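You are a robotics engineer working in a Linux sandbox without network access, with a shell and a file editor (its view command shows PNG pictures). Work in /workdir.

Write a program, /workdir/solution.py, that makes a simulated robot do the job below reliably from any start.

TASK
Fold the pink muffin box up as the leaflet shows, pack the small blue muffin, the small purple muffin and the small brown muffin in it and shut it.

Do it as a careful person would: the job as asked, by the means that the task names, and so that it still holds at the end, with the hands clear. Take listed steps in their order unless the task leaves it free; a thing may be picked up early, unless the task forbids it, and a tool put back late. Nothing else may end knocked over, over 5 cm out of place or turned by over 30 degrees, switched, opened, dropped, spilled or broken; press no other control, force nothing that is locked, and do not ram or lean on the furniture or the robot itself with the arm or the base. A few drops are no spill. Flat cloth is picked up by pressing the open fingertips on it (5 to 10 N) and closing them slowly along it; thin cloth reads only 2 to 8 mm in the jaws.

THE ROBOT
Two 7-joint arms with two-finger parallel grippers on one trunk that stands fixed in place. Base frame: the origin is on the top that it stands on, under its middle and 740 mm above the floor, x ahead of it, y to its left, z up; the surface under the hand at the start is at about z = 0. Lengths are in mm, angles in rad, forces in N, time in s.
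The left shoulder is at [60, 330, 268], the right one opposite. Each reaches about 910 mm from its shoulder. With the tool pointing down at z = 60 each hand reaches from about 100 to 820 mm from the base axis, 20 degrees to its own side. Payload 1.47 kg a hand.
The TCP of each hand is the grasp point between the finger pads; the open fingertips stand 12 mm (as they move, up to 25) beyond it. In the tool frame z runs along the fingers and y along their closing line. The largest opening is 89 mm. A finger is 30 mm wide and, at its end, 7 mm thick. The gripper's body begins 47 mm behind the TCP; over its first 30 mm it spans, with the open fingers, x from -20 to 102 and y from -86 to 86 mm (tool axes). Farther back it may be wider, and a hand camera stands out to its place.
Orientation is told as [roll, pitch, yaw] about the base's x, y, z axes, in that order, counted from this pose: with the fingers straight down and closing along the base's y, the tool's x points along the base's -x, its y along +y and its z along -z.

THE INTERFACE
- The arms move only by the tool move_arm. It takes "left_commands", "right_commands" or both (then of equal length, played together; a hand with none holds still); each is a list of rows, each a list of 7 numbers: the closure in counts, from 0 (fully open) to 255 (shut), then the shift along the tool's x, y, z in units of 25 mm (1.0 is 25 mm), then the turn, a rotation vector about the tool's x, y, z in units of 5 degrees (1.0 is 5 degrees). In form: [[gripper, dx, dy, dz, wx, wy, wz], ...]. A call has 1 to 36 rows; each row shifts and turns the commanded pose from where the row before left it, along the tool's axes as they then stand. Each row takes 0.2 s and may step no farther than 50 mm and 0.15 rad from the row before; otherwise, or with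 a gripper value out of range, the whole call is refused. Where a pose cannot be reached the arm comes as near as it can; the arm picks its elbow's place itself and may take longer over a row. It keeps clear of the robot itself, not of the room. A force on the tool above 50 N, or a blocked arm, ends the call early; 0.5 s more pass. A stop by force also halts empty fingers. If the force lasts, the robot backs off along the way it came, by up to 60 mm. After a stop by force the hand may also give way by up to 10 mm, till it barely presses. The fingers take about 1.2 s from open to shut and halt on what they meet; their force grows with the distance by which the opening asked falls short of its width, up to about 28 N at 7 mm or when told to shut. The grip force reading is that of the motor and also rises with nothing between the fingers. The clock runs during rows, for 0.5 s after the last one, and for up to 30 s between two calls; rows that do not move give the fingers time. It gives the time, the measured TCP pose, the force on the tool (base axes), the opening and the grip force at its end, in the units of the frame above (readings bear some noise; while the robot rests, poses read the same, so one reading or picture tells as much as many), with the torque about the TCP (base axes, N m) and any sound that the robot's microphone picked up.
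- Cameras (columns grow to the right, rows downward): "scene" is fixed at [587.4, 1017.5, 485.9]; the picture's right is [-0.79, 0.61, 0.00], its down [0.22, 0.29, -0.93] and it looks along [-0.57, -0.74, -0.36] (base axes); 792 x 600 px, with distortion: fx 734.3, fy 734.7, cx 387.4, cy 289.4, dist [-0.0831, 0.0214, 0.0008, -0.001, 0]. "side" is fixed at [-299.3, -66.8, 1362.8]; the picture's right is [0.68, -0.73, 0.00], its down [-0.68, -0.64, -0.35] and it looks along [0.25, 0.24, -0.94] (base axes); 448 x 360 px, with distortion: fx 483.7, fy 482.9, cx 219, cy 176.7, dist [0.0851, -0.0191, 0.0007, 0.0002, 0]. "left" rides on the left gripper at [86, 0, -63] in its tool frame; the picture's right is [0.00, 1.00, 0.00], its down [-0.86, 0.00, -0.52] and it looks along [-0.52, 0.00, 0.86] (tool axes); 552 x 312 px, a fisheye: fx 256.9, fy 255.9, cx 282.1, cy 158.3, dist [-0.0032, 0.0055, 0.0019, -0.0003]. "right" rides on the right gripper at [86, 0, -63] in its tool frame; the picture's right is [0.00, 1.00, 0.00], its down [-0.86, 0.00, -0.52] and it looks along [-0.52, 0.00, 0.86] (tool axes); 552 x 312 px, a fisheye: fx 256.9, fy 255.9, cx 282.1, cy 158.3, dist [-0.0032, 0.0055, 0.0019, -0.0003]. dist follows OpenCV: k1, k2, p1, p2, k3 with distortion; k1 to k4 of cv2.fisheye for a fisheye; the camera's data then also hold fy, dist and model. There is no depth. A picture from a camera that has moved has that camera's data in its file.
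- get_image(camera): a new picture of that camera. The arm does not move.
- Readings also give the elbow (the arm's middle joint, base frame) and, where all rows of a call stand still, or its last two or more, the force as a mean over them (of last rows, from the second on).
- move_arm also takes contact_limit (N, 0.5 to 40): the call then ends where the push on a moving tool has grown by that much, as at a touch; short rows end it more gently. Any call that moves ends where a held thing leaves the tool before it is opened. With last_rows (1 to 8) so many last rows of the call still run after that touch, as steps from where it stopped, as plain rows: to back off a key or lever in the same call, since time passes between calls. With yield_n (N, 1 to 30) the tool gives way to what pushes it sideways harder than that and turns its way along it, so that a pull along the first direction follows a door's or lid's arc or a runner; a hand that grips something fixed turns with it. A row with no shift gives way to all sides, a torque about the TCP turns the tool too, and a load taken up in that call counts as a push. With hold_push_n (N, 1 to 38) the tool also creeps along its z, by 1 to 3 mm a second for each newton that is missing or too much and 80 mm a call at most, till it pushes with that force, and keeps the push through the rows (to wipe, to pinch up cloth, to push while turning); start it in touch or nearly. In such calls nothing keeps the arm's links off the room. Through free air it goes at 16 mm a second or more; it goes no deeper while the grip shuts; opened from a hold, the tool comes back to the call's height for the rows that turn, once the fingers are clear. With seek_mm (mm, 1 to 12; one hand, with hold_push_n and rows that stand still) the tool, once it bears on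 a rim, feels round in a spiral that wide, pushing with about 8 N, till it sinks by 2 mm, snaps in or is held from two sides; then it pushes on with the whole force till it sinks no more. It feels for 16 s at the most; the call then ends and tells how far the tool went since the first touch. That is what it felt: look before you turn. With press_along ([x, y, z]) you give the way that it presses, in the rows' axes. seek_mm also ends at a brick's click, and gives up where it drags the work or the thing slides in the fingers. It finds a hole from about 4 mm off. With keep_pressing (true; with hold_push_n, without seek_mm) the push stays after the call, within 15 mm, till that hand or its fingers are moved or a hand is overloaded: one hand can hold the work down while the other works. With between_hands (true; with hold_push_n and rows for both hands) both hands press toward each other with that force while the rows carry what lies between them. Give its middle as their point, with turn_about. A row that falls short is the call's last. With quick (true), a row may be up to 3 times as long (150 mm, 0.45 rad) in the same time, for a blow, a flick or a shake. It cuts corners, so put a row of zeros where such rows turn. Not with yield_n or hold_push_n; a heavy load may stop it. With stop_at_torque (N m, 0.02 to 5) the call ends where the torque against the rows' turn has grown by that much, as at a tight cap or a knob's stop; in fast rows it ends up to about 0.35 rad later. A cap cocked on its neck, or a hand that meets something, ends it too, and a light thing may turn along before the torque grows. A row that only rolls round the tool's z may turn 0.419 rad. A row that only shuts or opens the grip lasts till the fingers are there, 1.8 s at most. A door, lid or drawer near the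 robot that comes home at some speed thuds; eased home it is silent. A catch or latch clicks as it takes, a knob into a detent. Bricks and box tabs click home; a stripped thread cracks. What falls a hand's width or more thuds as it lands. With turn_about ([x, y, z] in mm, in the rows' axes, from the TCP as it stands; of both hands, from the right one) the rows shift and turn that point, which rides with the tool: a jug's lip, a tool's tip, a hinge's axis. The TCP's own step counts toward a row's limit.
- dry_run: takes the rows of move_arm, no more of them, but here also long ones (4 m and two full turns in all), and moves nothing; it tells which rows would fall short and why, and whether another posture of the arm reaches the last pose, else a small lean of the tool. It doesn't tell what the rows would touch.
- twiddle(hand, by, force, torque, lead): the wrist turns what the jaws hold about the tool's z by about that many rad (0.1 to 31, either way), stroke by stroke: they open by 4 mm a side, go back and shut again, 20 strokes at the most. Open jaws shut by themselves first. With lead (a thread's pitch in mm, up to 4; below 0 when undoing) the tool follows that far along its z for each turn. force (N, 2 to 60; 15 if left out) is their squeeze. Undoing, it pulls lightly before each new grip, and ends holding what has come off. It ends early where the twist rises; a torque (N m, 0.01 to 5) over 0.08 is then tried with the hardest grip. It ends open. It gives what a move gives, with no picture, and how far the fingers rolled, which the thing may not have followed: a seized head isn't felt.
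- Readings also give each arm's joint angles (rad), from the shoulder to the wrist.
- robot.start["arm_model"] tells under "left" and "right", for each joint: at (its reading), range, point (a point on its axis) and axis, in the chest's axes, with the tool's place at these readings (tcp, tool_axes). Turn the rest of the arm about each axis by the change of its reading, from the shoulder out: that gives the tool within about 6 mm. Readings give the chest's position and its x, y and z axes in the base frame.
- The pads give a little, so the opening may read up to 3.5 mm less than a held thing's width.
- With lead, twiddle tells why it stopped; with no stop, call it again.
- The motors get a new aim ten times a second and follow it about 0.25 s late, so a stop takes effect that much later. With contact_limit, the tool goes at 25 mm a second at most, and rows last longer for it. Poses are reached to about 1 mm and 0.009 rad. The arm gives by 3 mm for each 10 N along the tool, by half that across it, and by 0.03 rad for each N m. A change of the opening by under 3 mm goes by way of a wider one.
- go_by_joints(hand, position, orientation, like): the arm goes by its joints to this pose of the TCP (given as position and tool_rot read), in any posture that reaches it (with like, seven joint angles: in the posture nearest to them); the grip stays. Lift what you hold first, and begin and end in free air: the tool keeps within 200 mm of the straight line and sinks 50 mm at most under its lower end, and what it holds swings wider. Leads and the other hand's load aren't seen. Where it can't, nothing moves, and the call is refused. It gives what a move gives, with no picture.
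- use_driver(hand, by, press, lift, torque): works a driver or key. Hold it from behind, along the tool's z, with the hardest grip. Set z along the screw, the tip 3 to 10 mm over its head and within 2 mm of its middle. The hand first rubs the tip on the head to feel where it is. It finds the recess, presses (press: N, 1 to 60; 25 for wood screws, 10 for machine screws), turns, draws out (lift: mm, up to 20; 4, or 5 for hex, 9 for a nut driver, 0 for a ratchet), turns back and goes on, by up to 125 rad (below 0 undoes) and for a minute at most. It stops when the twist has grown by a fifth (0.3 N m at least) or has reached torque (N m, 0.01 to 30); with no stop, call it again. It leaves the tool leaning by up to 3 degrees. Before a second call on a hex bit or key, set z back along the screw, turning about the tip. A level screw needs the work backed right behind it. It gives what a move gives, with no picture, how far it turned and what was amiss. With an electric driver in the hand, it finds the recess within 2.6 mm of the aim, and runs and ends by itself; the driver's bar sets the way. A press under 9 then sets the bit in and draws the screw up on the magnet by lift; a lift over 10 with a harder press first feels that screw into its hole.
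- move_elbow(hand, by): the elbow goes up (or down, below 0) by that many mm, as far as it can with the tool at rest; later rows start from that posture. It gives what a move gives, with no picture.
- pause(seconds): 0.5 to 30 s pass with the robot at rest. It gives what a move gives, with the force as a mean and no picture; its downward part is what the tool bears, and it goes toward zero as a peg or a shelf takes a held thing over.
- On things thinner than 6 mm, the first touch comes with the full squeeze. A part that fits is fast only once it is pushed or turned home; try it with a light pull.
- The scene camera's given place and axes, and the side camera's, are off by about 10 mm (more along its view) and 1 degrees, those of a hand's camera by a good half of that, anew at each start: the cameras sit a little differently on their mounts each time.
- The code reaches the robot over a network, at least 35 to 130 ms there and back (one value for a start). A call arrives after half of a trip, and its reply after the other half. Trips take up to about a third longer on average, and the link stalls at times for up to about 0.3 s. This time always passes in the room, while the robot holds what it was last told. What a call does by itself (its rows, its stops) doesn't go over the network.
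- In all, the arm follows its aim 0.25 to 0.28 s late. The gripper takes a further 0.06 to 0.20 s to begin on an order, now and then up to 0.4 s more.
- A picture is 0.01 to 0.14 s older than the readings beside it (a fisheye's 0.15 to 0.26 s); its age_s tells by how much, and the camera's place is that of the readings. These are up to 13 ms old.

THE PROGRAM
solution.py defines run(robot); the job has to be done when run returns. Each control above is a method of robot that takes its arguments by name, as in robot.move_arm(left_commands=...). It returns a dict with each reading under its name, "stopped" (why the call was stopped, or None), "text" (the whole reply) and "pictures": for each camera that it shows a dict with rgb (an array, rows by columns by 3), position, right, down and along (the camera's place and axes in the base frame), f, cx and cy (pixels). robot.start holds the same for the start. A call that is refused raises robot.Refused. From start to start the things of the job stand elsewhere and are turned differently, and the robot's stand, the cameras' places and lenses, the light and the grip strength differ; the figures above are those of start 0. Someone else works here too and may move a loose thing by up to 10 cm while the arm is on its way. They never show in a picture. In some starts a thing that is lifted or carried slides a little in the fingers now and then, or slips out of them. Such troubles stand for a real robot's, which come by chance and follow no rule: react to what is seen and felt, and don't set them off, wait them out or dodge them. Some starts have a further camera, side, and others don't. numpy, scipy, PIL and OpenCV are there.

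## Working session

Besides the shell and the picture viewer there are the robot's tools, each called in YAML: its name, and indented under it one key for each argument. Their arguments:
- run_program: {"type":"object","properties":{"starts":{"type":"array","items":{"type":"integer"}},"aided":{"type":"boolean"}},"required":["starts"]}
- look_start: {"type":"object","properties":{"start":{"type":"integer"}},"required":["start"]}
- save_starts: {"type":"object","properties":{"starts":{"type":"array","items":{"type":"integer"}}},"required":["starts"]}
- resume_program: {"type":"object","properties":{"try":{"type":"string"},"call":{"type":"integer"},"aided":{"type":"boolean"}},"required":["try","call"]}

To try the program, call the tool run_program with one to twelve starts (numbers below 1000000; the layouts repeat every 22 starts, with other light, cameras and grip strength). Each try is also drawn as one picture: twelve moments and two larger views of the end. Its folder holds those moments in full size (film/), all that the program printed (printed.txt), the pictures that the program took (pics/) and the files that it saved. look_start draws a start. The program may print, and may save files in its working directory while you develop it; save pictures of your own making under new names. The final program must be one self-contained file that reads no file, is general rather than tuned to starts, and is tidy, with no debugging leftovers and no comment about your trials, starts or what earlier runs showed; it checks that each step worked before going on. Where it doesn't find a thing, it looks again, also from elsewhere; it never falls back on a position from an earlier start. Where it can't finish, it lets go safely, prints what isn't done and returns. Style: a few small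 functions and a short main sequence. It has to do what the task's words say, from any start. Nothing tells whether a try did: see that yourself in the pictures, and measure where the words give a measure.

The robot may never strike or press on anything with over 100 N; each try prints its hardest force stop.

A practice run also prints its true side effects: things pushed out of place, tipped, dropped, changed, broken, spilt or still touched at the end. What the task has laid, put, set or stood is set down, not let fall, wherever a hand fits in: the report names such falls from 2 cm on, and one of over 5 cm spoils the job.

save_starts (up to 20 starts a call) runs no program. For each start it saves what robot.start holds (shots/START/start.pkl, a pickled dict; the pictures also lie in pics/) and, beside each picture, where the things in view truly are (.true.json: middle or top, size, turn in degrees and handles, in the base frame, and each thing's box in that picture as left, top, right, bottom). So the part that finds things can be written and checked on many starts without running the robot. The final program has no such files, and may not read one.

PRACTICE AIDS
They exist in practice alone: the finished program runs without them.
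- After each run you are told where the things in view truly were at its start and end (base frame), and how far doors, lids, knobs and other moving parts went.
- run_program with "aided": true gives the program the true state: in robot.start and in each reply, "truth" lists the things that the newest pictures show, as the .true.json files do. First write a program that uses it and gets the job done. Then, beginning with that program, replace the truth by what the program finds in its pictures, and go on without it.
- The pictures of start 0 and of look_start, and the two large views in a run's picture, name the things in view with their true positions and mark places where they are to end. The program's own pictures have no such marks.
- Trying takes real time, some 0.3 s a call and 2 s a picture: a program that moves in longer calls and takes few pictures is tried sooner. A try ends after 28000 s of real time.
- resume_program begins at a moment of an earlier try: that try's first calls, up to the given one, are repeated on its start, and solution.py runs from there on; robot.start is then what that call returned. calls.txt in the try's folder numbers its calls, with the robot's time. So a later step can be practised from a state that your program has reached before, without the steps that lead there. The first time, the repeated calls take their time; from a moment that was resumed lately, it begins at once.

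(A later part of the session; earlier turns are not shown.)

run_program:
  starts: [0,6,1,9,3,12,5,7]
  aided: true

```text
start 0: the program ran to its end; ended at 506 s after 277 calls; force stops 0; side effects: muffin box lid is still touched; picture: runs/049_start0/film.png
truly, at the start (base frame, mm): pink muffin box middle [194.0, 155.0, 2.0], turned 176.0 degrees; small blue muffin middle [206.0, 473.0, 21.0], turned -111.0 degrees; pink muffin box inside top [194.0, 153.0, 3.0], turned 176.0 degrees; small purple muffin middle [121.0, 497.0, 21.0], turned -41.0 degrees; small brown muffin middle [42.0, 537.0, 21.0], turned 29.0 degrees; box leaflet middle [417.0, 121.0, 133.0], turned -92.0 degrees; pink muffin box left back ear middle [289.0, 41.0, 2.0], turned to 0.0 degrees (shut 90.0, open 0.0); pink muffin box left side middle [296.0, 148.0, 2.0], turned to -0.0 degrees (shut 90.0, open 0.0); pink muffin box left lid wing middle [271.0, -64.0, 2.0], turned to 0.0 degrees (shut 90.0, open 0.0); pink muffin box back wall middle [187.0, 48.0, 2.0], turned to -0.0 degrees (shut 90.0, open 0.0); pink muffin box left front ear middle [303.0, 255.0, 2.0], turned to -0.0 degrees (shut 90.0, open 0.0); pink muffin box lid middle [180.0, -54.0, 2.0], turned to 0.0 degrees (shut 90.0, open 0.0); folded blue t-shirt middle [292.0, 871.0, 31.0], turned -89.0 degrees; long platter middle [123.0, 501.0, 6.0], turned 69.0 degrees; folded navy t-shirt middle [295.0, 875.0, 10.0], turned -91.0 degrees; pink muffin box front wall middle [202.0, 262.0, 2.0], turned to -0.0 degrees (shut 90.0, open 0.0)
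truly, at the end (base frame, mm): pink muffin box middle [335.0, 228.0, 3.0], turned 179.0 degrees; small blue muffin middle [206.0, 473.0, 21.0], turned -111.0 degrees; pink muffin box inside top [335.0, 226.0, 5.0], turned 179.0 degrees; small purple muffin middle [121.0, 497.0, 21.0], turned -41.0 degrees; small brown muffin middle [42.0, 537.0, 21.0], turned 29.0 degrees; pink muffin box back wall middle [334.0, 120.0, 3.0], turned to -5.3 degrees (shut 90.0, open 0.0); pink muffin box lid middle [334.0, 18.0, 1.0], turned to 4.1 degrees (shut 90.0, open 0.0); pink muffin box left lid wing middle [411.0, 14.0, 20.0], turned to 72.3 degrees (shut 90.0, open 0.0); pink muffin box left back ear middle [383.0, 150.0, 31.0], turned to 91.3 degrees (shut 90.0, open 0.0); pink muffin box right back ear middle [285.0, 152.0, 32.0], turned to 92.9 degrees (shut 90.0, open 0.0); pink muffin box right lid wing middle [242.0, 16.0, 2.0], turned to 0.5 degrees (shut 90.0, open 0.0); pink muffin box lid flap middle [333.0, -79.0, 2.0], turned to 0.6 degrees (shut 90.0, open 0.0); pink muffin box left side middle [413.0, 227.0, 29.0], turned to 88.6 degrees (shut 90.0, open 0.0); pink muffin box right side middle [258.0, 229.0, 29.0], turned to 87.2 degrees (shut 90.0, open 0.0); pink muffin box left front ear middle [384.0, 307.0, 28.0], turned to 87.4 degrees (shut 90.0, open 0.0); pink muffin box right front ear middle [288.0, 308.0, 29.0], turned to 87.4 degrees (shut 90.0, open 0.0)
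truly, parts that move: pink muffin box left back ear turns from 90 (shut) to 0 (open) degrees: 0 at the start, -75.2 to 169.8 on the way, 91.3 at the end; pink muffin box left side turns from 90 (shut) to 0 (open) degrees: -0 at the start, -0 to 160.1 on the way, 88.6 at the end; pink muffin box left lid wing turns from 90 (shut) to 0 (open) degrees: 0 at the start, 0 to 172 on the way, 72.3 at the end; pink muffin box back wall turns from 90 (shut) to 0 (open) degrees: -0 at the start, -34 to 1.5 on the way, -5.3 at the end; pink muffin box left front ear turns from 90 (shut) to 0 (open) degrees: -0 at the start, -75.2 to 171.2 on the way, 87.4 at the end; pink muffin box lid turns from 90 (shut) to 0 (open) degrees: 0 at the start, -8.7 to 4.1 on the way, 4.1 at the end; pink muffin box front wall turns from 90 (shut) to 0 (open) degrees: -0 at the start, -0.1 to 90.5 on the way, 50 at the end; pink muffin box lid flap turns from 90 (shut) to 0 (open) degrees: 0 at the start, 0 to 0.6 on the way, 0.6 at the end

start 6: the program ran to its end; ended at 798 s after 422 calls; force stops 0; side effects: none; picture: runs/049_start6/film.png
truly, at the start (base frame, mm): pink muffin box middle [152.0, 137.0, 2.0], turned -164.0 degrees; small blue muffin middle [105.0, 538.0, 21.0], turned 73.0 degrees; pink muffin box inside top [152.0, 136.0, 3.0], turned -164.0 degrees; small purple muffin middle [191.0, 520.0, 21.0], turned 143.0 degrees; small brown muffin middle [273.0, 487.0, 21.0], turned -147.0 degrees; box leaflet middle [423.0, 119.0, 133.0], turned -77.0 degrees; pink muffin box left back ear middle [279.0, 62.0, 2.0], turned to 0.0 degrees (shut 90.0, open 0.0); pink muffin box left lid wing middle [297.0, -42.0, 2.0], turned to 0.0 degrees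 (shut 90.0, open 0.0); pink muffin box left side middle [250.0, 165.0, 2.0], turned to -0.0 degrees (shut 90.0, open 0.0); pink muffin box back wall middle [181.0, 34.0, 2.0], turned to -0.0 degrees (shut 90.0, open 0.0); folded blue t-shirt middle [292.0, 871.0, 31.0], turned -89.0 degrees; pink muffin box lid middle [208.0, -64.0, 2.0], turned to 0.0 degrees (shut 90.0, open 0.0); long platter middle [190.0, 516.0, 6.0], turned -107.0 degrees; folded navy t-shirt middle [295.0, 875.0, 10.0], turned -91.0 degrees; pink muffin box left front ear middle [221.0, 268.0, 2.0], turned to -0.0 degrees (shut 90.0, open 0.0); pink muffin box lid flap middle [235.0, -158.0, 2.0], turned to 0.0 degrees (shut 90.0, open 0.0)
truly, at the end (base frame, mm): pink muffin box middle [194.0, 173.0, 2.0], turned 173.0 degrees; small blue muffin middle [231.0, 191.0, 20.0], turned -13.0 degrees; pink muffin box inside top [194.0, 172.0, 3.0], turned 173.0 degrees; small purple muffin middle [169.0, 201.0, 20.0], turned 80.0 degrees; small brown muffin middle [191.0, 143.0, 20.0], turned 79.0 degrees; box leaflet middle [440.0, 100.0, 133.0], turned -77.0 degrees; pink muffin box left lid wing middle [239.0, -44.0, 35.0], turned to 92.0 degrees (shut 90.0, open 0.0); pink muffin box lid flap middle [159.0, -107.0, 44.0], turned to 89.6 degrees (shut 90.0, open 0.0); pink muffin box lid middle [168.0, -34.0, 15.0], turned to -1.4 degrees (shut 90.0, open 0.0); pink muffin box left side middle [271.0, 164.0, 27.0], turned to 88.1 degrees (shut 90.0, open 0.0); pink muffin box left front ear middle [251.0, 246.0, 28.0], turned to 88.4 degrees (shut 90.0, open 0.0); pink muffin box left back ear middle [233.0, 91.0, 28.0], turned to 92.0 degrees (shut 90.0, open 0.0); pink muffin box right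 lid wing middle [96.0, -26.0, 35.0], turned to 88.6 degrees (shut 90.0, open 0.0); pink muffin box back wall middle [181.0, 67.0, 5.0], turned to 7.0 degrees (shut 90.0, open 0.0); pink muffin box inner wall middle [206.0, 271.0, 50.0], turned to 78.6 degrees (shut 90.0, open 0.0); pink muffin box wall top middle [209.0, 294.0, 37.0], turned to 40.0 degrees (shut 90.0, open 0.0)
truly, parts that move: pink muffin box left back ear turns from 90 (shut) to 0 (open) degrees: 0 at the start, -74 to 171 on the way, 92 at the end; pink muffin box left lid wing turns from 90 (shut) to 0 (open) degrees: 0 at the start, 0 to 172 on the way, 92 at the end; pink muffin box left side turns from 90 (shut) to 0 (open) degrees: -0 at the start, -0 to 159.8 on the way, 88.1 at the end; pink muffin box back wall turns from 90 (shut) to 0 (open) degrees: -0 at the start, -2.5 to 7.5 on the way, 7 at the end; pink muffin box lid turns from 90 (shut) to 0 (open) degrees: 0 at the start, -2.7 to 13.8 on the way, -1.4 at the end; pink muffin box left front ear turns from 90 (shut) to 0 (open) degrees: -0 at the start, -74 to 169.1 on the way, 88.4 at the end; pink muffin box lid flap turns from 90 (shut) to 0 (open) degrees: 0 at the start, 0 to 171.8 on the way, 89.6 at the end; pink muffin box right back ear turns from 90 (shut) to 0 (open) degrees: 0 at the start, -74.7 to 171.2 on the way, 92.4 at the end

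start 1: the program ran to its end; ended at 562 s after 299 calls; force stops 0; side effects: muffin box right front ear is still touched; picture: runs/049_start1/film.png
truly, at the start (base frame, mm): pink muffin box middle [126.0, 154.0, 2.0], turned 166.0 degrees; small blue muffin middle [213.0, 589.0, 21.0], turned 33.0 degrees; pink muffin box inside top [126.0, 153.0, 3.0], turned 166.0 degrees; small purple muffin middle [268.0, 519.0, 21.0], turned 103.0 degrees; small brown muffin middle [309.0, 441.0, 21.0], turned 173.0 degrees; box leaflet middle [396.0, 110.0, 133.0], turned -89.0 degrees; folded blue t-shirt middle [292.0, 871.0, 31.0], turned -89.0 degrees; pink muffin box left side middle [225.0, 130.0, 2.0], turned to -0.0 degrees (shut 90.0, open 0.0); pink muffin box left back ear middle [199.0, 26.0, 2.0], turned to 0.0 degrees (shut 90.0, open 0.0); folded navy t-shirt middle [295.0, 875.0, 10.0], turned -91.0 degrees; long platter middle [264.0, 517.0, 6.0], turned -147.0 degrees; pink muffin box left front ear middle [251.0, 234.0, 2.0], turned to -0.0 degrees (shut 90.0, open 0.0)
truly, at the end (base frame, mm): pink muffin box middle [210.0, 188.0, 2.0], turned 176.0 degrees; small blue muffin middle [207.0, 156.0, 20.0], turned -123.0 degrees; pink muffin box inside top [209.0, 187.0, 3.0], turned 176.0 degrees; small purple muffin middle [179.0, 213.0, 20.0], turned 52.0 degrees; small brown muffin middle [245.0, 208.0, 20.0], turned 138.0 degrees; box leaflet middle [408.0, 108.0, 133.0], turned -90.0 degrees; pink muffin box left lid wing middle [268.0, -25.0, 37.0], turned to 91.3 degrees (shut 90.0, open 0.0); pink muffin box lid flap middle [192.0, -93.0, 47.0], turned to 90.0 degrees (shut 90.0, open 0.0); pink muffin box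 lid middle [197.0, -19.0, 17.0], turned to -1.1 degrees (shut 90.0, open 0.0); pink muffin box left back ear middle [297.0, 81.0, 26.0], turned to -33.2 degrees (shut 90.0, open 0.0); pink muffin box left side middle [288.0, 184.0, 27.0], turned to 86.1 degrees (shut 90.0, open 0.0); pink muffin box left front ear middle [301.0, 290.0, 27.0], turned to -14.3 degrees (shut 90.0, open 0.0); pink muffin box right lid wing middle [125.0, -16.0, 37.0], turned to 91.8 degrees (shut 90.0, open 0.0); pink muffin box back wall middle [203.0, 82.0, 5.0], turned to 7.9 degrees (shut 90.0, open 0.0)
truly, parts that move: pink muffin box left side turns from 90 (shut) to 0 (open) degrees: -0 at the start, -0 to 159.3 on the way, 86.1 at the end; pink muffin box left back ear turns from 90 (shut) to 0 (open) degrees: 0 at the start, -72.6 to 0.1 on the way, -33.2 at the end; pink muffin box left front ear turns from 90 (shut) to 0 (open) degrees: -0 at the start, -72.6 to 0.3 on the way, -14.3 at the end; pink muffin box left lid wing turns from 90 (shut) to 0 (open) degrees: 0 at the start, 0 to 169.7 on the way, 91.3 at the end; pink muffin box back wall turns from 90 (shut) to 0 (open) degrees: -0 at the start, -0.6 to 8.3 on the way, 7.9 at the end; pink muffin box lid turns from 90 (shut) to 0 (open) degrees: 0 at the start, -2.5 to 10.2 on the way, -1.1 at the end; pink muffin box front wall turns from 90 (shut) to 0 (open) degrees: -0 at the start, -0 to 0.4 on the way, 0.1 at the end; pink muffin box wall top turns from 90 (shut) to 0 (open) degrees: -0 at the start, -0 to -0 on the way, -0 at the end

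start 9: the program ran to its end; ended at 202 s after 127 calls; force stops 0; side effects: none; picture: runs/049_start9/film.png
truly, at the start (base frame, mm): pink muffin box middle [138.0, 141.0, 2.0], turned 174.0 degrees; small blue muffin middle [52.0, 567.0, 21.0], turned 79.0 degrees; pink muffin box inside top [138.0, 139.0, 3.0], turned 174.0 degrees; small purple muffin middle [139.0, 557.0, 21.0], turned 149.0 degrees; small brown muffin middle [224.0, 533.0, 21.0], turned -141.0 degrees; box leaflet middle [416.0, 230.0, 133.0], turned -96.0 degrees; pink muffin box left back ear middle [228.0, 24.0, 2.0], turned to 0.0 degrees (shut 90.0, open 0.0); pink muffin box left side middle [240.0, 130.0, 2.0], turned to -0.0 degrees (shut 90.0, open 0.0); pink muffin box left lid wing middle [206.0, -80.0, 2.0], turned to 0.0 degrees (shut 90.0, open 0.0); pink muffin box left front ear middle [251.0, 237.0, 2.0], turned to -0.0 degrees (shut 90.0, open 0.0); pink muffin box back wall middle [126.0, 34.0, 2.0], turned to -0.0 degrees (shut 90.0, open 0.0); long platter middle [139.0, 553.0, 6.0], turned -101.0 degrees; pink muffin box lid middle [115.0, -67.0, 2.0], turned to 0.0 degrees (shut 90.0, open 0.0); folded blue t-shirt middle [292.0, 871.0, 31.0], turned -89.0 degrees; pink muffin box front wall middle [149.0, 248.0, 2.0], turned to -0.0 degrees (shut 90.0, open 0.0); folded navy t-shirt middle [295.0, 875.0, 10.0], turned -91.0 degrees
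truly, at the end (base frame, mm): pink muffin box middle [336.0, -9.0, 2.0], turned -179.0 degrees; small blue muffin middle [52.0, 567.0, 21.0], turned 79.0 degrees; pink muffin box inside top [336.0, -10.0, 3.0], turned -179.0 degrees; small purple muffin middle [139.0, 557.0, 21.0], turned 149.0 degrees; small brown muffin middle [224.0, 533.0, 21.0], turned -141.0 degrees; pink muffin box right side middle [234.0, -11.0, 2.0], turned to 0.8 degrees (shut 90.0, open 0.0); pink muffin box right back ear middle [237.0, -118.0, 2.0], turned to 0.2 degrees (shut 90.0, open 0.0); pink muffin box inner wall middle [332.0, 156.0, 2.0], turned to -0.0 degrees (shut 90.0, open 0.0); pink muffin box wall top middle [333.0, 127.0, 2.0], turned to -0.0 degrees (shut 90.0, open 0.0); pink muffin box left front ear middle [429.0, 96.0, 25.0], turned to -33.3 degrees (shut 90.0, open 0.0); pink muffin box front wall middle [334.0, 99.0, 2.0], turned to 0.0 degrees (shut 90.0, open 0.0); pink muffin box right front ear middle [232.0, 96.0, 2.0], turned to 0.0 degrees (shut 90.0, open 0.0); pink muffin box back wall middle [339.0, -116.0, 2.0], turned to 0.0 degrees (shut 90.0, open 0.0); pink muffin box left side middle [415.0, -7.0, 27.0], turned to 84.3 degrees (shut 90.0, open 0.0); pink muffin box right lid wing middle [249.0, -223.0, 2.0], turned to 0.1 degrees (shut 90.0, open 0.0); pink muffin box left back ear middle [433.0, -109.0, 25.0], turned to -33.3 degrees (shut 90.0, open 0.0)
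truly, parts that move: pink muffin box left back ear turns from 90 (shut) to 0 (open) degrees: 0 at the start, -71.6 to 0.1 on the way, -33.3 at the end; pink muffin box left side turns from 90 (shut) to 0 (open) degrees: -0 at the start, -0 to 159.2 on the way, 84.3 at the end; pink muffin box left lid wing turns from 90 (shut) to 0 (open) degrees: 0 at the start, 0 to 0.1 on the way, 0.1 at the end; pink muffin box left front ear turns from 90 (shut) to 0 (open) degrees: -0 at the start, -71.7 to -0 on the way, -33.3 at the end; pink muffin box back wall turns from 90 (shut) to 0 (open) degrees: -0 at the start, -0 to 0.1 on the way, 0 at the end; pink muffin box lid turns from 90 (shut) to 0 (open) degrees: 0 at the start, -0.1 to 0 on the way, -0.1 at the end; pink muffin box front wall turns from 90 (shut) to 0 (open) degrees: -0 at the start, -0 to 0.1 on the way, 0 at the end; pink muffin box wall top turns from 90 (shut) to 0 (open) degrees: -0 at the start, -0 to -0 on the way, -0 at the end

start 3: the program ran to its end; ended at 832 s after 438 calls; force stops 2, the hardest at 50 N; side effects: muffin box right dust is still touched; picture: runs/049_start3/film.png
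truly, at the start (base frame, mm): pink muffin box middle [74.0, -149.0, 2.0], turned 174.0 degrees; small blue muffin middle [98.0, 196.0, 21.0], turned 83.0 degrees; pink muffin box inside top [74.0, -151.0, 3.0], turned 174.0 degrees; small purple muffin middle [187.0, 193.0, 21.0], turned 153.0 degrees; small brown muffin middle [273.0, 174.0, 21.0], turned -137.0 degrees; box leaflet middle [336.0, -176.0, 133.0], turned -89.0 degrees; pink muffin box left front ear middle [187.0, -53.0, 2.0], turned to -0.0 degrees (shut 90.0, open 0.0); pink muffin box left side middle [176.0, -160.0, 2.0], turned to -0.0 degrees (shut 90.0, open 0.0); pink muffin box left back ear middle [165.0, -266.0, 2.0], turned to 0.0 degrees (shut 90.0, open 0.0); long platter middle [186.0, 189.0, 6.0], turned -97.0 degrees; pink muffin box front wall middle [85.0, -42.0, 2.0], turned to -0.0 degrees (shut 90.0, open 0.0); pink muffin box wall top middle [88.0, -14.0, 2.0], turned to -0.0 degrees (shut 90.0, open 0.0); pink muffin box inner wall middle [91.0, 15.0, 2.0], turned to 0.0 degrees (shut 90.0, open 0.0); pink muffin box back wall middle [63.0, -256.0, 2.0], turned to -0.0 degrees (shut 90.0, open 0.0); pink muffin box left lid wing middle [144.0, -370.0, 2.0], turned to 0.0 degrees (shut 90.0, open 0.0)
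truly, at the end (base frame, mm): pink muffin box middle [142.0, -99.0, 2.0], turned -172.0 degrees; small blue muffin middle [180.0, -73.0, 20.0], turned 161.0 degrees; pink muffin box inside top [143.0, -100.0, 3.0], turned -172.0 degrees; small purple muffin middle [113.0, -75.0, 20.0], turned -161.0 degrees; small brown muffin middle [149.0, -129.0, 20.0], turned 160.0 degrees; box leaflet middle [604.0, -176.0, 133.0], turned -90.0 degrees; long platter middle [186.0, 189.0, 6.0], turned -97.0 degrees; folded blue t-shirt middle [242.0, 571.0, 31.0], turned -89.0 degrees; folded navy t-shirt middle [245.0, 575.0, 10.0], turned -91.0 degrees
truly, parts that move: pink muffin box left front ear turns from 90 (shut) to 0 (open) degrees: -0 at the start, -74.1 to 171.1 on the way, 88.4 at the end; pink muffin box left side turns from 90 (shut) to 0 (open) degrees: -0 at the start, -0 to 159.9 on the way, 86.4 at the end; pink muffin box left back ear turns from 90 (shut) to 0 (open) degrees: 0 at the start, -74.1 to 169.8 on the way, 89.9 at the end; pink muffin box front wall turns from 90 (shut) to 0 (open) degrees: -0 at the start, -0.1 to 90.6 on the way, 43.8 at the end; pink muffin box wall top turns from 90 (shut) to 0 (open) degrees: -0 at the start, -0.3 to 71.8 on the way, 39.1 at the end; pink muffin box inner wall turns from 90 (shut) to 0 (open) degrees: 0 at the start, -0.5 to 153.5 on the way, 79.8 at the end; pink muffin box back wall turns from 90 (shut) to 0 (open) degrees: -0 at the start, -2.3 to 7.7 on the way, 0.4 at the end; pink muffin box left lid wing turns from 90 (shut) to 0 (open) degrees: 0 at the start, 0 to 171.4 on the way, 91.4 at the end

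start 12: the program ran to its end; ended at 566 s after 309 calls; force stops 0; side effects: muffin platter was pushed out of place; picture: runs/049_start12/film.png
truly, at the start (base frame, mm): pink muffin box middle [170.0, -159.0, 2.0], turned 169.0 degrees; small blue muffin middle [365.0, 186.0, 21.0], turned -72.0 degrees; pink muffin box inside top [170.0, -161.0, 3.0], turned 169.0 degrees; small purple muffin middle [284.0, 152.0, 21.0], turned -2.0 degrees; small brown muffin middle [197.0, 133.0, 21.0], turned 68.0 degrees; box leaflet middle [418.0, -223.0, 133.0], turned -100.0 degrees; long platter middle [282.0, 156.0, 6.0], turned 108.0 degrees; pink muffin box left side middle [270.0, -179.0, 2.0], turned to -0.0 degrees (shut 90.0, open 0.0); pink muffin box left back ear middle [249.0, -284.0, 2.0], turned to 0.0 degrees (shut 90.0, open 0.0); pink muffin box left front ear middle [291.0, -74.0, 2.0], turned to -0.0 degrees (shut 90.0, open 0.0); pink muffin box left lid wing middle [218.0, -386.0, 2.0], turned to 0.0 degrees (shut 90.0, open 0.0); pink muffin box back wall middle [149.0, -265.0, 2.0], turned to -0.0 degrees (shut 90.0, open 0.0); pink muffin box front wall middle [191.0, -54.0, 2.0], turned to -0.0 degrees (shut 90.0, open 0.0); pink muffin box wall top middle [197.0, -26.0, 2.0], turned to -0.0 degrees (shut 90.0, open 0.0); pink muffin box inner wall middle [202.0, 2.0, 2.0], turned to 0.0 degrees (shut 90.0, open 0.0); pink muffin box lid middle [129.0, -365.0, 2.0], turned to 0.0 degrees (shut 90.0, open 0.0)
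truly, at the end (base frame, mm): pink muffin box middle [197.0, -62.0, 2.0], turned -176.0 degrees; small blue muffin middle [199.0, -93.0, 20.0], turned -156.0 degrees; pink muffin box inside top [197.0, -64.0, 3.0], turned -176.0 degrees; small purple muffin middle [167.0, -41.0, 20.0], turned 11.0 degrees; small brown muffin middle [230.0, -37.0, 20.0], turned 95.0 degrees; box leaflet middle [433.0, -208.0, 133.0], turned -100.0 degrees; long platter middle [289.0, 248.0, 6.0], turned 99.0 degrees; pink muffin box left lid wing middle [284.0, -266.0, 36.0], turned to 87.1 degrees (shut 90.0, open 0.0); pink muffin box left back ear middle [296.0, -158.0, 26.0], turned to -30.2 degrees (shut 90.0, open 0.0); folded blue t-shirt middle [292.0, 571.0, 31.0], turned -89.0 degrees; folded navy t-shirt middle [295.0, 575.0, 10.0], turned -91.0 degrees; pink muffin box left front ear middle [285.0, 46.0, 26.0], turned to -35.5 degrees (shut 90.0, open 0.0); pink muffin box lid flap middle [217.0, -344.0, 46.0], turned to 89.9 degrees (shut 90.0, open 0.0); pink muffin box left side middle [275.0, -57.0, 27.0], turned to 85.6 degrees (shut 90.0, open 0.0); pink muffin box inner wall middle [185.0, 102.0, 2.0], turned to -0.0 degrees (shut 90.0, open 0.0); pink muffin box lid middle [211.0, -270.0, 16.0], turned to -1.1 degrees (shut 90.0, open 0.0)
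truly, parts that move: pink muffin box left side turns from 90 (shut) to 0 (open) degrees: -0 at the start, -0 to 160.3 on the way, 85.6 at the end; pink muffin box left back ear turns from 90 (shut) to 0 (open) degrees: 0 at the start, -75.5 to 0.1 on the way, -30.2 at the end; pink muffin box left front ear turns from 90 (shut) to 0 (open) degrees: -0 at the start, -75.5 to -0 on the way, -35.5 at the end; pink muffin box left lid wing turns from 90 (shut) to 0 (open) degrees: 0 at the start, 0 to 167.7 on the way, 87.1 at the end; pink muffin box back wall turns from 90 (shut) to 0 (open) degrees: -0 at the start, -0.3 to 7.5 on the way, 7.4 at the end; pink muffin box front wall turns from 90 (shut) to 0 (open) degrees: -0 at the start, -0 to 0.2 on the way, 0 at the end; pink muffin box wall top turns from 90 (shut) to 0 (open) degrees: -0 at the start, -0 to -0 on the way, 0 at the end; pink muffin box inner wall turns from 90 (shut) to 0 (open) degrees: 0 at the start, 0 to 0 on the way, -0 at the end

start 5: the program ran to its end; ended at 426 s after 229 calls; force stops 0; side effects: muffin box front is still touched; muffin box inner is still touched; muffin box lid is still touched; picture: runs/049_start5/film.png
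truly, at the start (base frame, mm): pink muffin box middle [133.0, -162.0, 2.0], turned 178.0 degrees; small blue muffin middle [69.0, 122.0, 21.0], turned 97.0 degrees; pink muffin box inside top [133.0, -163.0, 3.0], turned 178.0 degrees; small purple muffin middle [156.0, 140.0, 21.0], turned 167.0 degrees; small brown muffin middle [244.0, 142.0, 21.0], turned -123.0 degrees; box leaflet middle [411.0, -202.0, 133.0], turned -91.0 degrees; pink muffin box left side middle [235.0, -164.0, 2.0], turned to -0.0 degrees (shut 90.0, open 0.0); pink muffin box left front ear middle [238.0, -57.0, 2.0], turned to -0.0 degrees (shut 90.0, open 0.0); pink muffin box left back ear middle [232.0, -271.0, 2.0], turned to 0.0 degrees (shut 90.0, open 0.0); pink muffin box front wall middle [136.0, -54.0, 2.0], turned to -0.0 degrees (shut 90.0, open 0.0); pink muffin box wall top middle [137.0, -25.0, 2.0], turned to -0.0 degrees (shut 90.0, open 0.0); pink muffin box back wall middle [130.0, -269.0, 2.0], turned to -0.0 degrees (shut 90.0, open 0.0); long platter middle [156.0, 136.0, 6.0], turned -83.0 degrees; pink muffin box left lid wing middle [219.0, -376.0, 2.0], turned to 0.0 degrees (shut 90.0, open 0.0); pink muffin box inner wall middle [138.0, 3.0, 2.0], turned to 0.0 degrees (shut 90.0, open 0.0); folded blue t-shirt middle [292.0, 571.0, 31.0], turned -89.0 degrees
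truly, at the end (base frame, mm): pink muffin box middle [420.0, -183.0, 155.0], turned -180.0 degrees; small blue muffin middle [69.0, 122.0, 21.0], turned 97.0 degrees; pink muffin box inside top [419.0, -184.0, 157.0], turned -180.0 degrees; small purple muffin middle [156.0, 140.0, 21.0], turned 167.0 degrees; small brown muffin middle [244.0, 142.0, 21.0], turned -123.0 degrees; pink muffin box left front ear middle [453.0, -105.0, 200.0], turned to 90.0 degrees (shut 90.0, open 0.0); pink muffin box wall top middle [398.0, -106.0, 205.0], turned to 59.8 degrees (shut 90.0, open 0.0); pink muffin box inner wall middle [407.0, -108.0, 184.0], turned to 119.7 degrees (shut 90.0, open 0.0); pink muffin box front wall middle [409.0, -102.0, 181.0], turned to 90.5 degrees (shut 90.0, open 0.0); pink muffin box lid middle [435.0, -386.0, 120.0], turned to -7.6 degrees (shut 90.0, open 0.0); pink muffin box lid flap middle [448.0, -478.0, 89.0], turned to 0.4 degrees (shut 90.0, open 0.0); pink muffin box right front ear middle [364.0, -105.0, 162.0], turned to 90.0 degrees (shut 90.0, open 0.0); pink muffin box left side middle [480.0, -183.0, 209.0], turned to 88.4 degrees (shut 90.0, open 0.0); pink muffin box right lid wing middle [351.0, -389.0, 83.0], turned to 0.1 degrees (shut 90.0, open 0.0); pink muffin box left lid wing middle [519.0, -389.0, 155.0], turned to 0.2 degrees (shut 90.0, open 0.0); pink muffin box right side middle [338.0, -183.0, 149.0], turned to 88.4 degrees (shut 90.0, open 0.0)
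truly, parts that move: pink muffin box left side turns from 90 (shut) to 0 (open) degrees: -0 at the start, -0 to 160.2 on the way, 88.4 at the end; pink muffin box left front ear turns from 90 (shut) to 0 (open) degrees: -0 at the start, -75.1 to 169.9 on the way, 90 at the end; pink muffin box left back ear turns from 90 (shut) to 0 (open) degrees: 0 at the start, -75.1 to 169.6 on the way, 91 at the end; pink muffin box front wall turns from 90 (shut) to 0 (open) degrees: -0 at the start, -0.1 to 90.6 on the way, 90.5 at the end; pink muffin box wall top turns from 90 (shut) to 0 (open) degrees: -0 at the start, -0.3 to 72.6 on the way, 59.8 at the end; pink muffin box back wall turns from 90 (shut) to 0 (open) degrees: -0 at the start, -1.8 to 1.8 on the way, 1.8 at the end; pink muffin box left lid wing turns from 90 (shut) to 0 (open) degrees: 0 at the start, 0 to 0.2 on the way, 0.2 at the end; pink muffin box inner wall turns from 90 (shut) to 0 (open) degrees: 0 at the start, 0 to 143.8 on the way, 119.7 at the end

start 7: the program ran to its end; ended at 24 s after 15 calls; force stops 0; side effects: none; picture: runs/049_start7/film.png
truly, at the start (base frame, mm): pink muffin box middle [161.0, -194.0, 2.0], turned 180.0 degrees; small blue muffin middle [365.0, 224.0, 21.0], turned -65.0 degrees; pink muffin box inside top [161.0, -195.0, 3.0], turned 180.0 degrees; small purple muffin middle [289.0, 179.0, 21.0], turned 5.0 degrees; small brown muffin middle [205.0, 150.0, 21.0], turned 75.0 degrees; box leaflet middle [403.0, -168.0, 133.0], turned -93.0 degrees; long platter middle [287.0, 183.0, 6.0], turned 115.0 degrees; pink muffin box left front ear middle [263.0, -86.0, 2.0], turned to -0.0 degrees (shut 90.0, open 0.0); pink muffin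 box left side middle [263.0, -194.0, 2.0], turned to -0.0 degrees (shut 90.0, open 0.0)
truly, at the end (base frame, mm): pink muffin box middle [161.0, -194.0, 2.0], turned 180.0 degrees; small blue muffin middle [365.0, 224.0, 21.0], turned -65.0 degrees; pink muffin box inside top [161.0, -195.0, 3.0], turned 180.0 degrees; small purple muffin middle [289.0, 179.0, 21.0], turned 5.0 degrees; small brown muffin middle [205.0, 150.0, 21.0], turned 75.0 degrees; pink muffin box left side middle [263.0, -194.0, 2.0], turned to -0.0 degrees (shut 90.0, open 0.0); pink muffin box left back ear middle [263.0, -300.0, 2.0], turned to 0.0 degrees (shut 90.0, open 0.0); pink muffin box back wall middle [161.0, -301.0, 2.0], turned to -0.0 degrees (shut 90.0, open 0.0); pink muffin box left front ear middle [263.0, -86.0, 2.0], turned to -0.0 degrees (shut 90.0, open 0.0); pink muffin box front wall middle [161.0, -86.0, 2.0], turned to -0.0 degrees (shut 90.0, open 0.0); pink muffin box left lid wing middle [252.0, -406.0, 2.0], turned to 0.0 degrees (shut 90.0, open 0.0); pink muffin box right side middle [59.0, -194.0, 2.0], turned to -0.0 degrees (shut 90.0, open 0.0); pink muffin box lid middle [161.0, -403.0, 2.0], turned to 0.0 degrees (shut 90.0, open 0.0); pink muffin box wall top middle [161.0, -58.0, 2.0], turned to -0.0 degrees (shut 90.0, open 0.0); pink muffin box inner wall middle [161.0, -29.0, 2.0], turned to 0.0 degrees (shut 90.0, open 0.0); pink muffin box right front ear middle [59.0, -86.0, 2.0], turned to -0.0 degrees (shut 90.0, open 0.0)
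truly, parts that move: pink muffin box left front ear turns from 90 (shut) to 0 (open) degrees: -0 at the start, -0 to -0 on the way, -0 at the end; pink muffin box left side turns from 90 (shut) to 0 (open) degrees: -0 at the start, -0 to -0 on the way, -0 at the end; pink muffin box front wall turns from 90 (shut) to 0 (open) degrees: -0 at the start, -0 to -0 on the way, -0 at the end; pink muffin box wall top turns from 90 (shut) to 0 (open) degrees: -0 at the start, -0 to -0 on the way, -0 at the end; pink muffin box inner wall turns from 90 (shut) to 0 (open) degrees: 0 at the start, 0 to 0 on the way, 0 at the end; pink muffin box left back ear turns from 90 (shut) to 0 (open) degrees: 0 at the start, 0 to 0 on the way, 0 at the end; pink muffin box back wall turns from 90 (shut) to 0 (open) degrees: -0 at the start, -0 to -0 on the way, -0 at the end; pink muffin box right front ear turns from 90 (shut) to 0 (open) degrees: -0 at the start, -0 to -0 on the way, -0 at the end
```

```bash
cd /workdir; for s in 0 6 1 9 3 12 5 7; do echo "== $s"; grep -n -e TROUBLE -e click -e thud -e END runs/049_start$s/log.txt | cut -c1-220; done
```

```text
== 0
220:TROUBLE front no wall of the box is between the fingers
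290:TROUBLE far wing the right hand cannot reach its place
296:TROUBLE the right hand cannot reach its place
298:END 506.1
== 6
435:END 798.2
== 1
306:END 562.4
== 9
122:TROUBLE carried a panel did not come up with the finger
130:TROUBLE the right hand was stopped in row 3 (right hand): the arm was blocked (forearm on something outside); the commanded pose is now the measured one
132:END 201.7
== 3
240:TROUBLE front the left hand was stopped in row 2 (left hand): the force on the tool passed its limit at 50 N (the readings are from after the stop); the commanded pose is now the measured one
451:TROUBLE the right hand was stopped in row 10 (right hand): the force on the tool passed its limit at 50 N (the readings are from after the stop); the commanded pose is now the measured one
453:END 831.4
== 12
317:END 565.6
== 5
232:TROUBLE the left hand cannot reach its place
234:END 426.3
== 7
17:TROUBLE the left hand cannot reach its place
19:END 24.0
```

```bash
cd /workdir; sed -n '/ fold_front /,$p' runs/049_start6/log.txt | cut -c1-170 | grep -v -e GAP -e touch_down -e ' rise ' -e ' see ' | head -70
```

```text
#161 fold_front L[334.5 202. 109.7] w0 |
#162 fold_front R[349. -74.7 109.1] w0 |
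#165 hold_down R[338.9 -69.5 6.9] w0 F[ 3 5 13] | B(337,-11 y1.0)
#166 hold_down R[338.9 -69.5 6.5] w0 F[-2 -5 30] |
#167 lift_panel L[333.9 203.5 5. ] w0 |
#168 lift_panel L[333.9 203.3 0.8] w0 |
#169 lift_panel L[335.2 203.1 1. ] w0 |
#170 swing L[335.2 194.2 0.1] w0 row 10: TOUCH |
#171 swing L[334.9 192.5 0.5] w0 F[1 4 0] |
#172 swing L[334.6 182.6 33.2] w0 F[-1 9 2] | FW2 IW15 WT19
#173 come_back L[334.7 201.5 3.5] w0 | FW0 IW0 WT4
#174 swing L[335.1 192.3 3.7] w0 row 13: TOUCH |
#175 swing L[335.1 192.3 4.2] w0 F[0 6 1] |
#176 swing L[335.5 185.8 28.1] w0 F[0 6 1] | FW2 IW12 WT16
#177 lift_panel L[335.5 155.8 35.4] w0 | B(338,-11 y1.0) FW9 IW45
#178 fold_panel L[333.5 199.6 37.2] w0 | FW0 IW22 WT6
#179 fold_panel L[335.2 196. 25.3] w0 |
#180 fold_panel L[336.1 93.7 11.2] w0 F[0 2 2] | IW154 WT16
#181 fold_panel L[334.9 171.1 35.2] w0 | IW80 WT7
#182 fold_panel L[335.5 175.3 111.6] w0 |
#183 fold_front L[334.5 152.8 99.9] w0 |
#184 lift_panel L[335.9 155.8 4.2] w0 |
#185 lift_panel L[335.7 154.7 1.3] w0 |
#186 lift_panel L[335.6 153.7 -0.2] w0 F[0 1 2] |
#187 swing L[335.3 153.4 -0.2] w0 row 3: TOUCH |
#188 swing L[336. 149.8 1. ] w0 |
#189 come_back L[335.7 154.8 3.3] w0 |
#190 lift_panel L[334.5 153.9 1.5] w0 |
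#191 lift_panel L[334.3 153.8 0.3] w0 |
#192 swing L[334.8 144.8 0.3] w0 F[0 2 0] row 11: TOUCH | IW83
#193 swing L[334.8 144.8 0.6] w0 F[-1 7 0] |
#194 swing L[335.4 128.5 39.1] w0 F[-2 8 3] | FW42 IW81 WT9
#195 come_back L[334.3 153.9 3.8] w0 | FW17 WT7
#196 swing L[335.4 141.6 2.8] w0 row 14: TOUCH |
#197 swing L[335.7 141.2 3.4] w0 F[-1 5 2] | FW18
#198 swing L[335.8 121.9 31.3] w0 F[-1 3 0] | FW52
#199 lift_panel L[336. 99.7 41.8] w0 F[0 2 0] | FW74 IW80
#200 fold_front L[335.5 150.7 109.9] w0 | FW34
#201 fold_front L[336.4 131. 109.6] w0 |
#202 roll_inner_wall L[351.9 112. 36.8] w77 | FW33 IW81
#203 roll_inner_wall L[352.2 49.3 69.5] w73 F[0 2 1] | FW85
#204 roll_inner_wall L[351.4 57.1 59.3] w48 F[0 2 1] | FW87
#205 roll_inner_wall L[352. 58.1 37.1] w32 F[-1 -3 2] | FW89 IW116 RFE89 RS84 WT10
#206 roll_inner_wall L[352.1 64.7 29.1] w17 F[-4 -8 10] | B(338,-10 y1.0) FW90 IW125 RFE90 RS87 WT35
#207 roll_inner_wall L[352.1 68. 25.4] w10 F[-4 -1 13] | FW91 IW123 LS88 WT54
#208 lock_tabs L[352.1 67.9 25.7] w17 F[ 0 -2 1] | FW90 IW121 RS88 WT48
#209 lock_tabs L[351.1 64.9 17.6] w16 | IW123 WT46
#211 lock_tabs R[271.2 -79.7 125.3] w0 |
#212 lock_tabs R[251.6 8. 109.5] w0 | WT47
#215 lock_tabs R[286.8 69.3 58.2] w0 F[-3 -4 13] | B(338,-9 y1.0) WT48
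#216 lock_tabs R[287.1 70.7 57.7] w0 F[-4 -7 24] | B(338,-9 y1.0 t2) BW-2 IW118 WT52
#217 lock_tabs R[287.4 71.8 55.8] w0 F[ -5 -10 35] | B(338,-9 y0.0 t3) FW89 IW102 WT72
#218 lock_tabs L[352.1 70. 17.3] w10 F[1 5 2] | B(338,-9 y0.0 t2) FW90 IW105 LS89 RS89 WT75
#219 lock_tabs pic scene |
#220 lock_tabs R[ 341.2 -107.7 123. ] w0 | B(337,-10 y1.0) BW0 IW106 RS88 WT74
#221 lock_tabs L[350.4 68.6 17.9] w30 | B(338,-3 y2.0) FW88 IW104 LS88 RFE89 WT52
#222 lock_tabs L[377.3 68.5 98.2] w31 | B(360,7 y-1.0 t12) BW2 FW85 IW92 LBE92 LFE89 LID2 WT44
#223 main pic scene |
#224 park R[ 432. -252.3 106.1] w0 | B(360,-10 y-1.0) FW52 IW78 LID0 RFE87 RS86 WT38
#227 carry L[436.3 -11.2 109.5] w50 |
#228 carry L[438.3 -11.6 21.6] w50 |
#229 carry L[436.5 -11.2 21.1] w3 | B(360,-11 y-1.0) LS90
#230 carry L[412.1 229.3 21.7] w3 | B(336,228 y0.0)
#231 carry L[412.1 229.2 21.4] w30 | LS88
#233 park R[ 430.6 -252. 106.1] w0 |
#236 fold_beside L[321.7 65.8 129.4] w0 |
#239 hold_down L[329.1 64.8 7.9] w0 F[ 7 -2 18] |
#240 hold_down L[329.2 64.7 7.5] w0 F[-4 0 28] |
#241 fold_beside R[477.4 10.4 102. ] w0 |
#242 lift_panel R[475.1 12.9 2.6] w0 |
```

```bash
cd /workdir; for s in 0 3 5; do echo == $s; sed -n '/ fold_front /,$p' runs/049_start$s/log.txt | cut -c1-170 | grep -v -e GAP -e touch_down -e ' rise ' -e ' see ' -e lift_panel -e swing -e come_back -e hold_down | head -32; done
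```

```text
== 0
#160 fold_front L[330.4 207.5 109.6] w0 |
#161 fold_front R[344.8 -70.7 108.8] w0 F[2 0 0] |
#177 fold_panel L[331.1 203.1 39. ] w0 | FW0 IW8 WT11
#178 fold_panel L[329.8 198.7 24. ] w0 | B(334,-6 y1.0)
#179 fold_panel L[332.6 99.4 10.4] w0 F[0 2 3] | B(334,-8 y1.0) IW148 WT24
#180 fold_panel L[329.9 176.9 36. ] w0 | IW77 WT12
#181 fold_panel L[331.4 177.2 109.7] w0 |
#182 pull_front_wall_up L[333.2 134.1 27.1] w44 |
#183 pull_front_wall_up L[332.2 132. 26.8] w3 F[ 0 -2 0] | IW78 WT11
#184 pull_front_wall_up L[332.3 88.7 79.4] w3 F[-1 3 -1] | B(334,-6 y1.0) FW66 IW35 WT8
#185 pull_front_wall_up L[332.2 86.9 80.3] w40 | FW30 IW67 WT12
#186 pull_front_wall_up L[332.1 118.9 114.6] w70 |
#187 roll_inner_wall L[345.9 114.9 38.5] w76 |
#188 roll_inner_wall L[348.3 53. 67.6] w73 F[-1 3 1] | FW87
#189 roll_inner_wall L[347.2 60.3 58.6] w48 F[0 2 1] | FW89
#190 roll_inner_wall L[347.8 63.2 35.7] w31 F[-1 5 3] row 16: LEFT | FW88 IW114 LFE91 WT15
#191 roll_inner_wall L[347.5 63.6 35.4] w31 F[2 0 1] | FW87 LFE90 RFE89 WT16
#192 roll_inner_wall L[347.6 71.5 26.2] w13 F[-2 -8 5] | B(334,-5 y1.0) FW90 IW125 LS88 RFE90 RS88 WT45
#193 roll_inner_wall L[347.6 73.5 24.6] w9 F[-5 2 15] | IW121 WT58
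#194 lock_tabs L[347.7 72.4 24.1] w17 F[ 0 -3 0] | IW124 WT44
#195 lock_tabs L[346.7 71.1 15.3] w16 F[ 0 -2 1] | IW123 WT47
#197 lock_tabs R[262.6 -77.2 124. ] w0 |
#198 lock_tabs R[248. 12.4 108.1] w0 |
#201 lock_tabs R[282.9 73.9 58. ] w0 F[-2 -4 13] | B(334,-3 y1.0) IW121 WT49
#202 lock_tabs R[282.8 75.3 56.9] w0 F[-3 -7 24] | B(334,-3 y0.0 t2) BW-2 IW112 WT60
#203 lock_tabs R[283.4 77.3 55.8] w0 F[ -5 -10 35] | B(333,-3 y0.0 t4) FW89 IW102 WT72
#204 lock_tabs L[348.6 75.9 15.2] w10 F[2 5 0] | B(333,-3 y-1.0 t2) FW90 IW109 WT71
#205 lock_tabs pic scene |
#206 lock_tabs R[ 336.8 -107.3 124.3] w0 | B(334,-4 y1.0) BW0 IW110 WT70
#207 lock_tabs L[347.9 74.9 15.7] w30 | B(334,5 y1.0) FW88 IW104 RFE89 WT51
#208 lock_tabs L[371.4 71.7 98.6] w31 | B(354,10 y-2.0 t13) FW87 IW101 LFE89 LID2 RBE93 WT48
#209 main pic scene | B(354,9 y-2.0 t13)
== 3
#174 fold_front L[332.9 77.4 109.3] w0 |
#175 fold_front R[ 346.7 -198.1 108.8] w0 |
#191 fold_panel L[331.9 78.3 38. ] w0 | FW0 IW17 WT6
#192 fold_panel L[331.9 74.3 23.9] w0 |
#193 fold_panel L[333.2 -25.8 11. ] w0 F[0 2 3] | IW154 WT17
#194 fold_panel L[331. 50.7 34.8] w0 | IW80 WT8
#195 fold_panel L[332.5 54.5 110.2] w0 |
#196 fold_front L[331.9 33.2 100.7] w0 |
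#208 fold_front L[331.5 31.7 110.3] w0 | FW33
#209 fold_front L[332.8 10.6 109.4] w0 | B(336,-131 y1.0)
#210 roll_inner_wall L[347.8 -9.4 37.1] w76 | FW32
#211 roll_inner_wall L[349.3 -70.9 69.2] w73 F[0 2 1] | FW85
#212 roll_inner_wall L[349.1 -62.9 59.1] w48 F[0 2 1] | FW86
#213 roll_inner_wall L[349.1 -61.3 35.9] w31 F[-1 1 2] | B(336,-130 y1.0) FW88 IW118 LFE89 LS86 RFE89 RS86 WT11
#214 roll_inner_wall L[349. -55. 29.8] w16 F[-1 -4 10] | FW90 IW125 LFE90 LS87 RFE90 RS87 WT36
#215 roll_inner_wall L[348.9 -51.7 26.5] w9 F[-4 4 15] | FW91 IW122 LS88 RS88 WT56
#216 lock_tabs L[348.8 -52.4 27. ] w16 F[ 0 -2 2] | FW90 IW121 WT48
#217 lock_tabs L[349.1 -54.6 15.5] w16 | IW123 WT47
#219 lock_tabs R[ 266.8 -200.5 125.3] w0 |
#220 lock_tabs R[ 249.5 -111.8 110.6] w0 | WT49
#223 lock_tabs R[284.7 -51.6 57.9] w0 F[-2 -3 13] | IW121 WT50
#224 lock_tabs R[285. -50.3 56.9] w0 F[-5 -6 24] | B(335,-130 y1.0 t2) BW-2 IW113 WT61
#225 lock_tabs R[284.7 -49.3 57.5] w0 F[-6 -8 32] row 3: LEFT | B(335,-128 y1.0) BW0 FW89 IW106 WT62
#226 lock_tabs R[285.6 -46.3 55.6] w0 F[-9 -8 33] | B(336,-127 y0.0 t4) BW-2 IW103 WT71
#227 lock_tabs L[351.2 -48.1 15.4] w10 F[2 3 0] | B(336,-127 y0.0 t2) FW90 IW108 WT72
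#228 lock_tabs pic scene |
#229 lock_tabs R[ 338.7 -231.6 122.7] w0 | B(335,-128 y1.0) BW0 IW109 WT71
#230 lock_tabs L[349.9 -49.9 15.9] w30 | B(336,-120 y1.0) FW88 IW105 WT50
#231 lock_tabs L[374.4 -49.3 99.5] w30 | B(357,-112 y-1.0 t13) IW102 LFE89 LID2 RFE89 WT48
#232 main pic scene | B(358,-112 y-1.0 t13)
#233 park R[ 431.2 -434.2 103.6] w0 | B(357,-112 y-1.0 t13)
#236 carry L[ 512.8 -190.8 108.6] w50 | B(389,-193 y-38.0) FW52 IW81 LBE90 LFE88 LS86 LID0 RFE88 RS86 WT36
== 5
#178 fold_front L[330.1 75.7 110.3] w0 |
#179 fold_front R[ 346.6 -199. 105. ] w0 |
#195 fold_panel L[330.6 76.9 36.2] w0 | FW0 IW5 WT13
#196 fold_panel L[329.3 72.5 26.8] w0 |
#197 fold_panel L[332.7 -28.1 11. ] w0 F[0 2 3] | B(335,-135 y1.0) IW144 WT29
#198 fold_panel L[332.7 49.1 35. ] w0 | B(335,-134 y1.0) IW74 WT14
#199 fold_panel L[326.3 51.6 112.2] w0 |
#200 pull_front_wall_up L[332.8 7.9 27.8] w44 |
#201 pull_front_wall_up L[332. 5.9 27.2] w3 | IW75 WT13
#202 pull_front_wall_up L[332.4 -36.8 78.6] w3 F[ 0 2 -1] | B(335,-133 y2.0) FW65 IW35 WT10
#203 pull_front_wall_up L[332. -39.1 80. ] w40 | FW29 IW65 WT14
#204 pull_front_wall_up L[331.6 -10.4 117. ] w70 |
#205 roll_inner_wall L[347.1 -13.6 38.9] w76 |
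#206 roll_inner_wall L[349.4 -71.2 66.9] w72 F[0 3 1] | FW83
#207 roll_inner_wall L[348.2 -62.4 56.8] w48 F[0 2 1] |
#208 roll_inner_wall L[348.7 -62.4 34.1] w30 F[-1 -1 2] | B(335,-132 y2.0) FW88 IW113 LFE89 RFE89 RS86 WT20
#209 roll_inner_wall L[348.5 -55.3 26.5] w15 F[ 1 -10 3] | FW90 IW124 LFE90 LS87 RFE90 RS87 WT43
#210 roll_inner_wall L[348.4 -52.9 24.4] w9 F[-2 2 15] | FW91 IW122 LS88 RS88 WT57
#211 lock_tabs L[348.5 -53.4 25. ] w16 F[ 0 -2 1] | FW90 IW120 WT50
#212 lock_tabs L[348.7 -56. 14.1] w16 F[ 0 -4 0] | IW122 WT48
#214 lock_tabs R[ 264. -202.5 125.3] w0 | B(335,-131 y1.0)
#215 lock_tabs R[ 248.8 -112.6 107.7] w0 | WT49
#218 lock_tabs R[282.3 -54. 58. ] w0 F[-2 -2 13] | IW120 WT51
#219 lock_tabs R[282.5 -53.6 55.8] w0 F[-4 -5 23] | B(335,-131 y1.0 t2) BW-2 FW89 IW100 WT72
#220 lock_tabs R[282.8 -52.2 55.9] w0 F[-5 -9 35] | B(335,-130 y1.0 t3) WT73
#221 lock_tabs L[349.5 -52. 14. ] w11 F[2 4 2] | B(335,-130 y0.0) FW90 IW109 WT70
#222 lock_tabs pic scene |
#223 lock_tabs R[ 342.8 -227.4 121.5] w0 | B(334,-132 y1.0) BW0 WT72
#224 lock_tabs L[348.2 -53.3 14.5] w29 | B(334,-123 y2.0) FW88 IW103 WT53
#225 lock_tabs L[370.9 -53.3 97.4] w30 | B(354,-116 y-1.0 t13) BW2 IW100 LFE89 LID2 RFE89 WT50
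#226 main pic scene |
#227 park R[ 427.8 -434.9 106.7] w0 |
```

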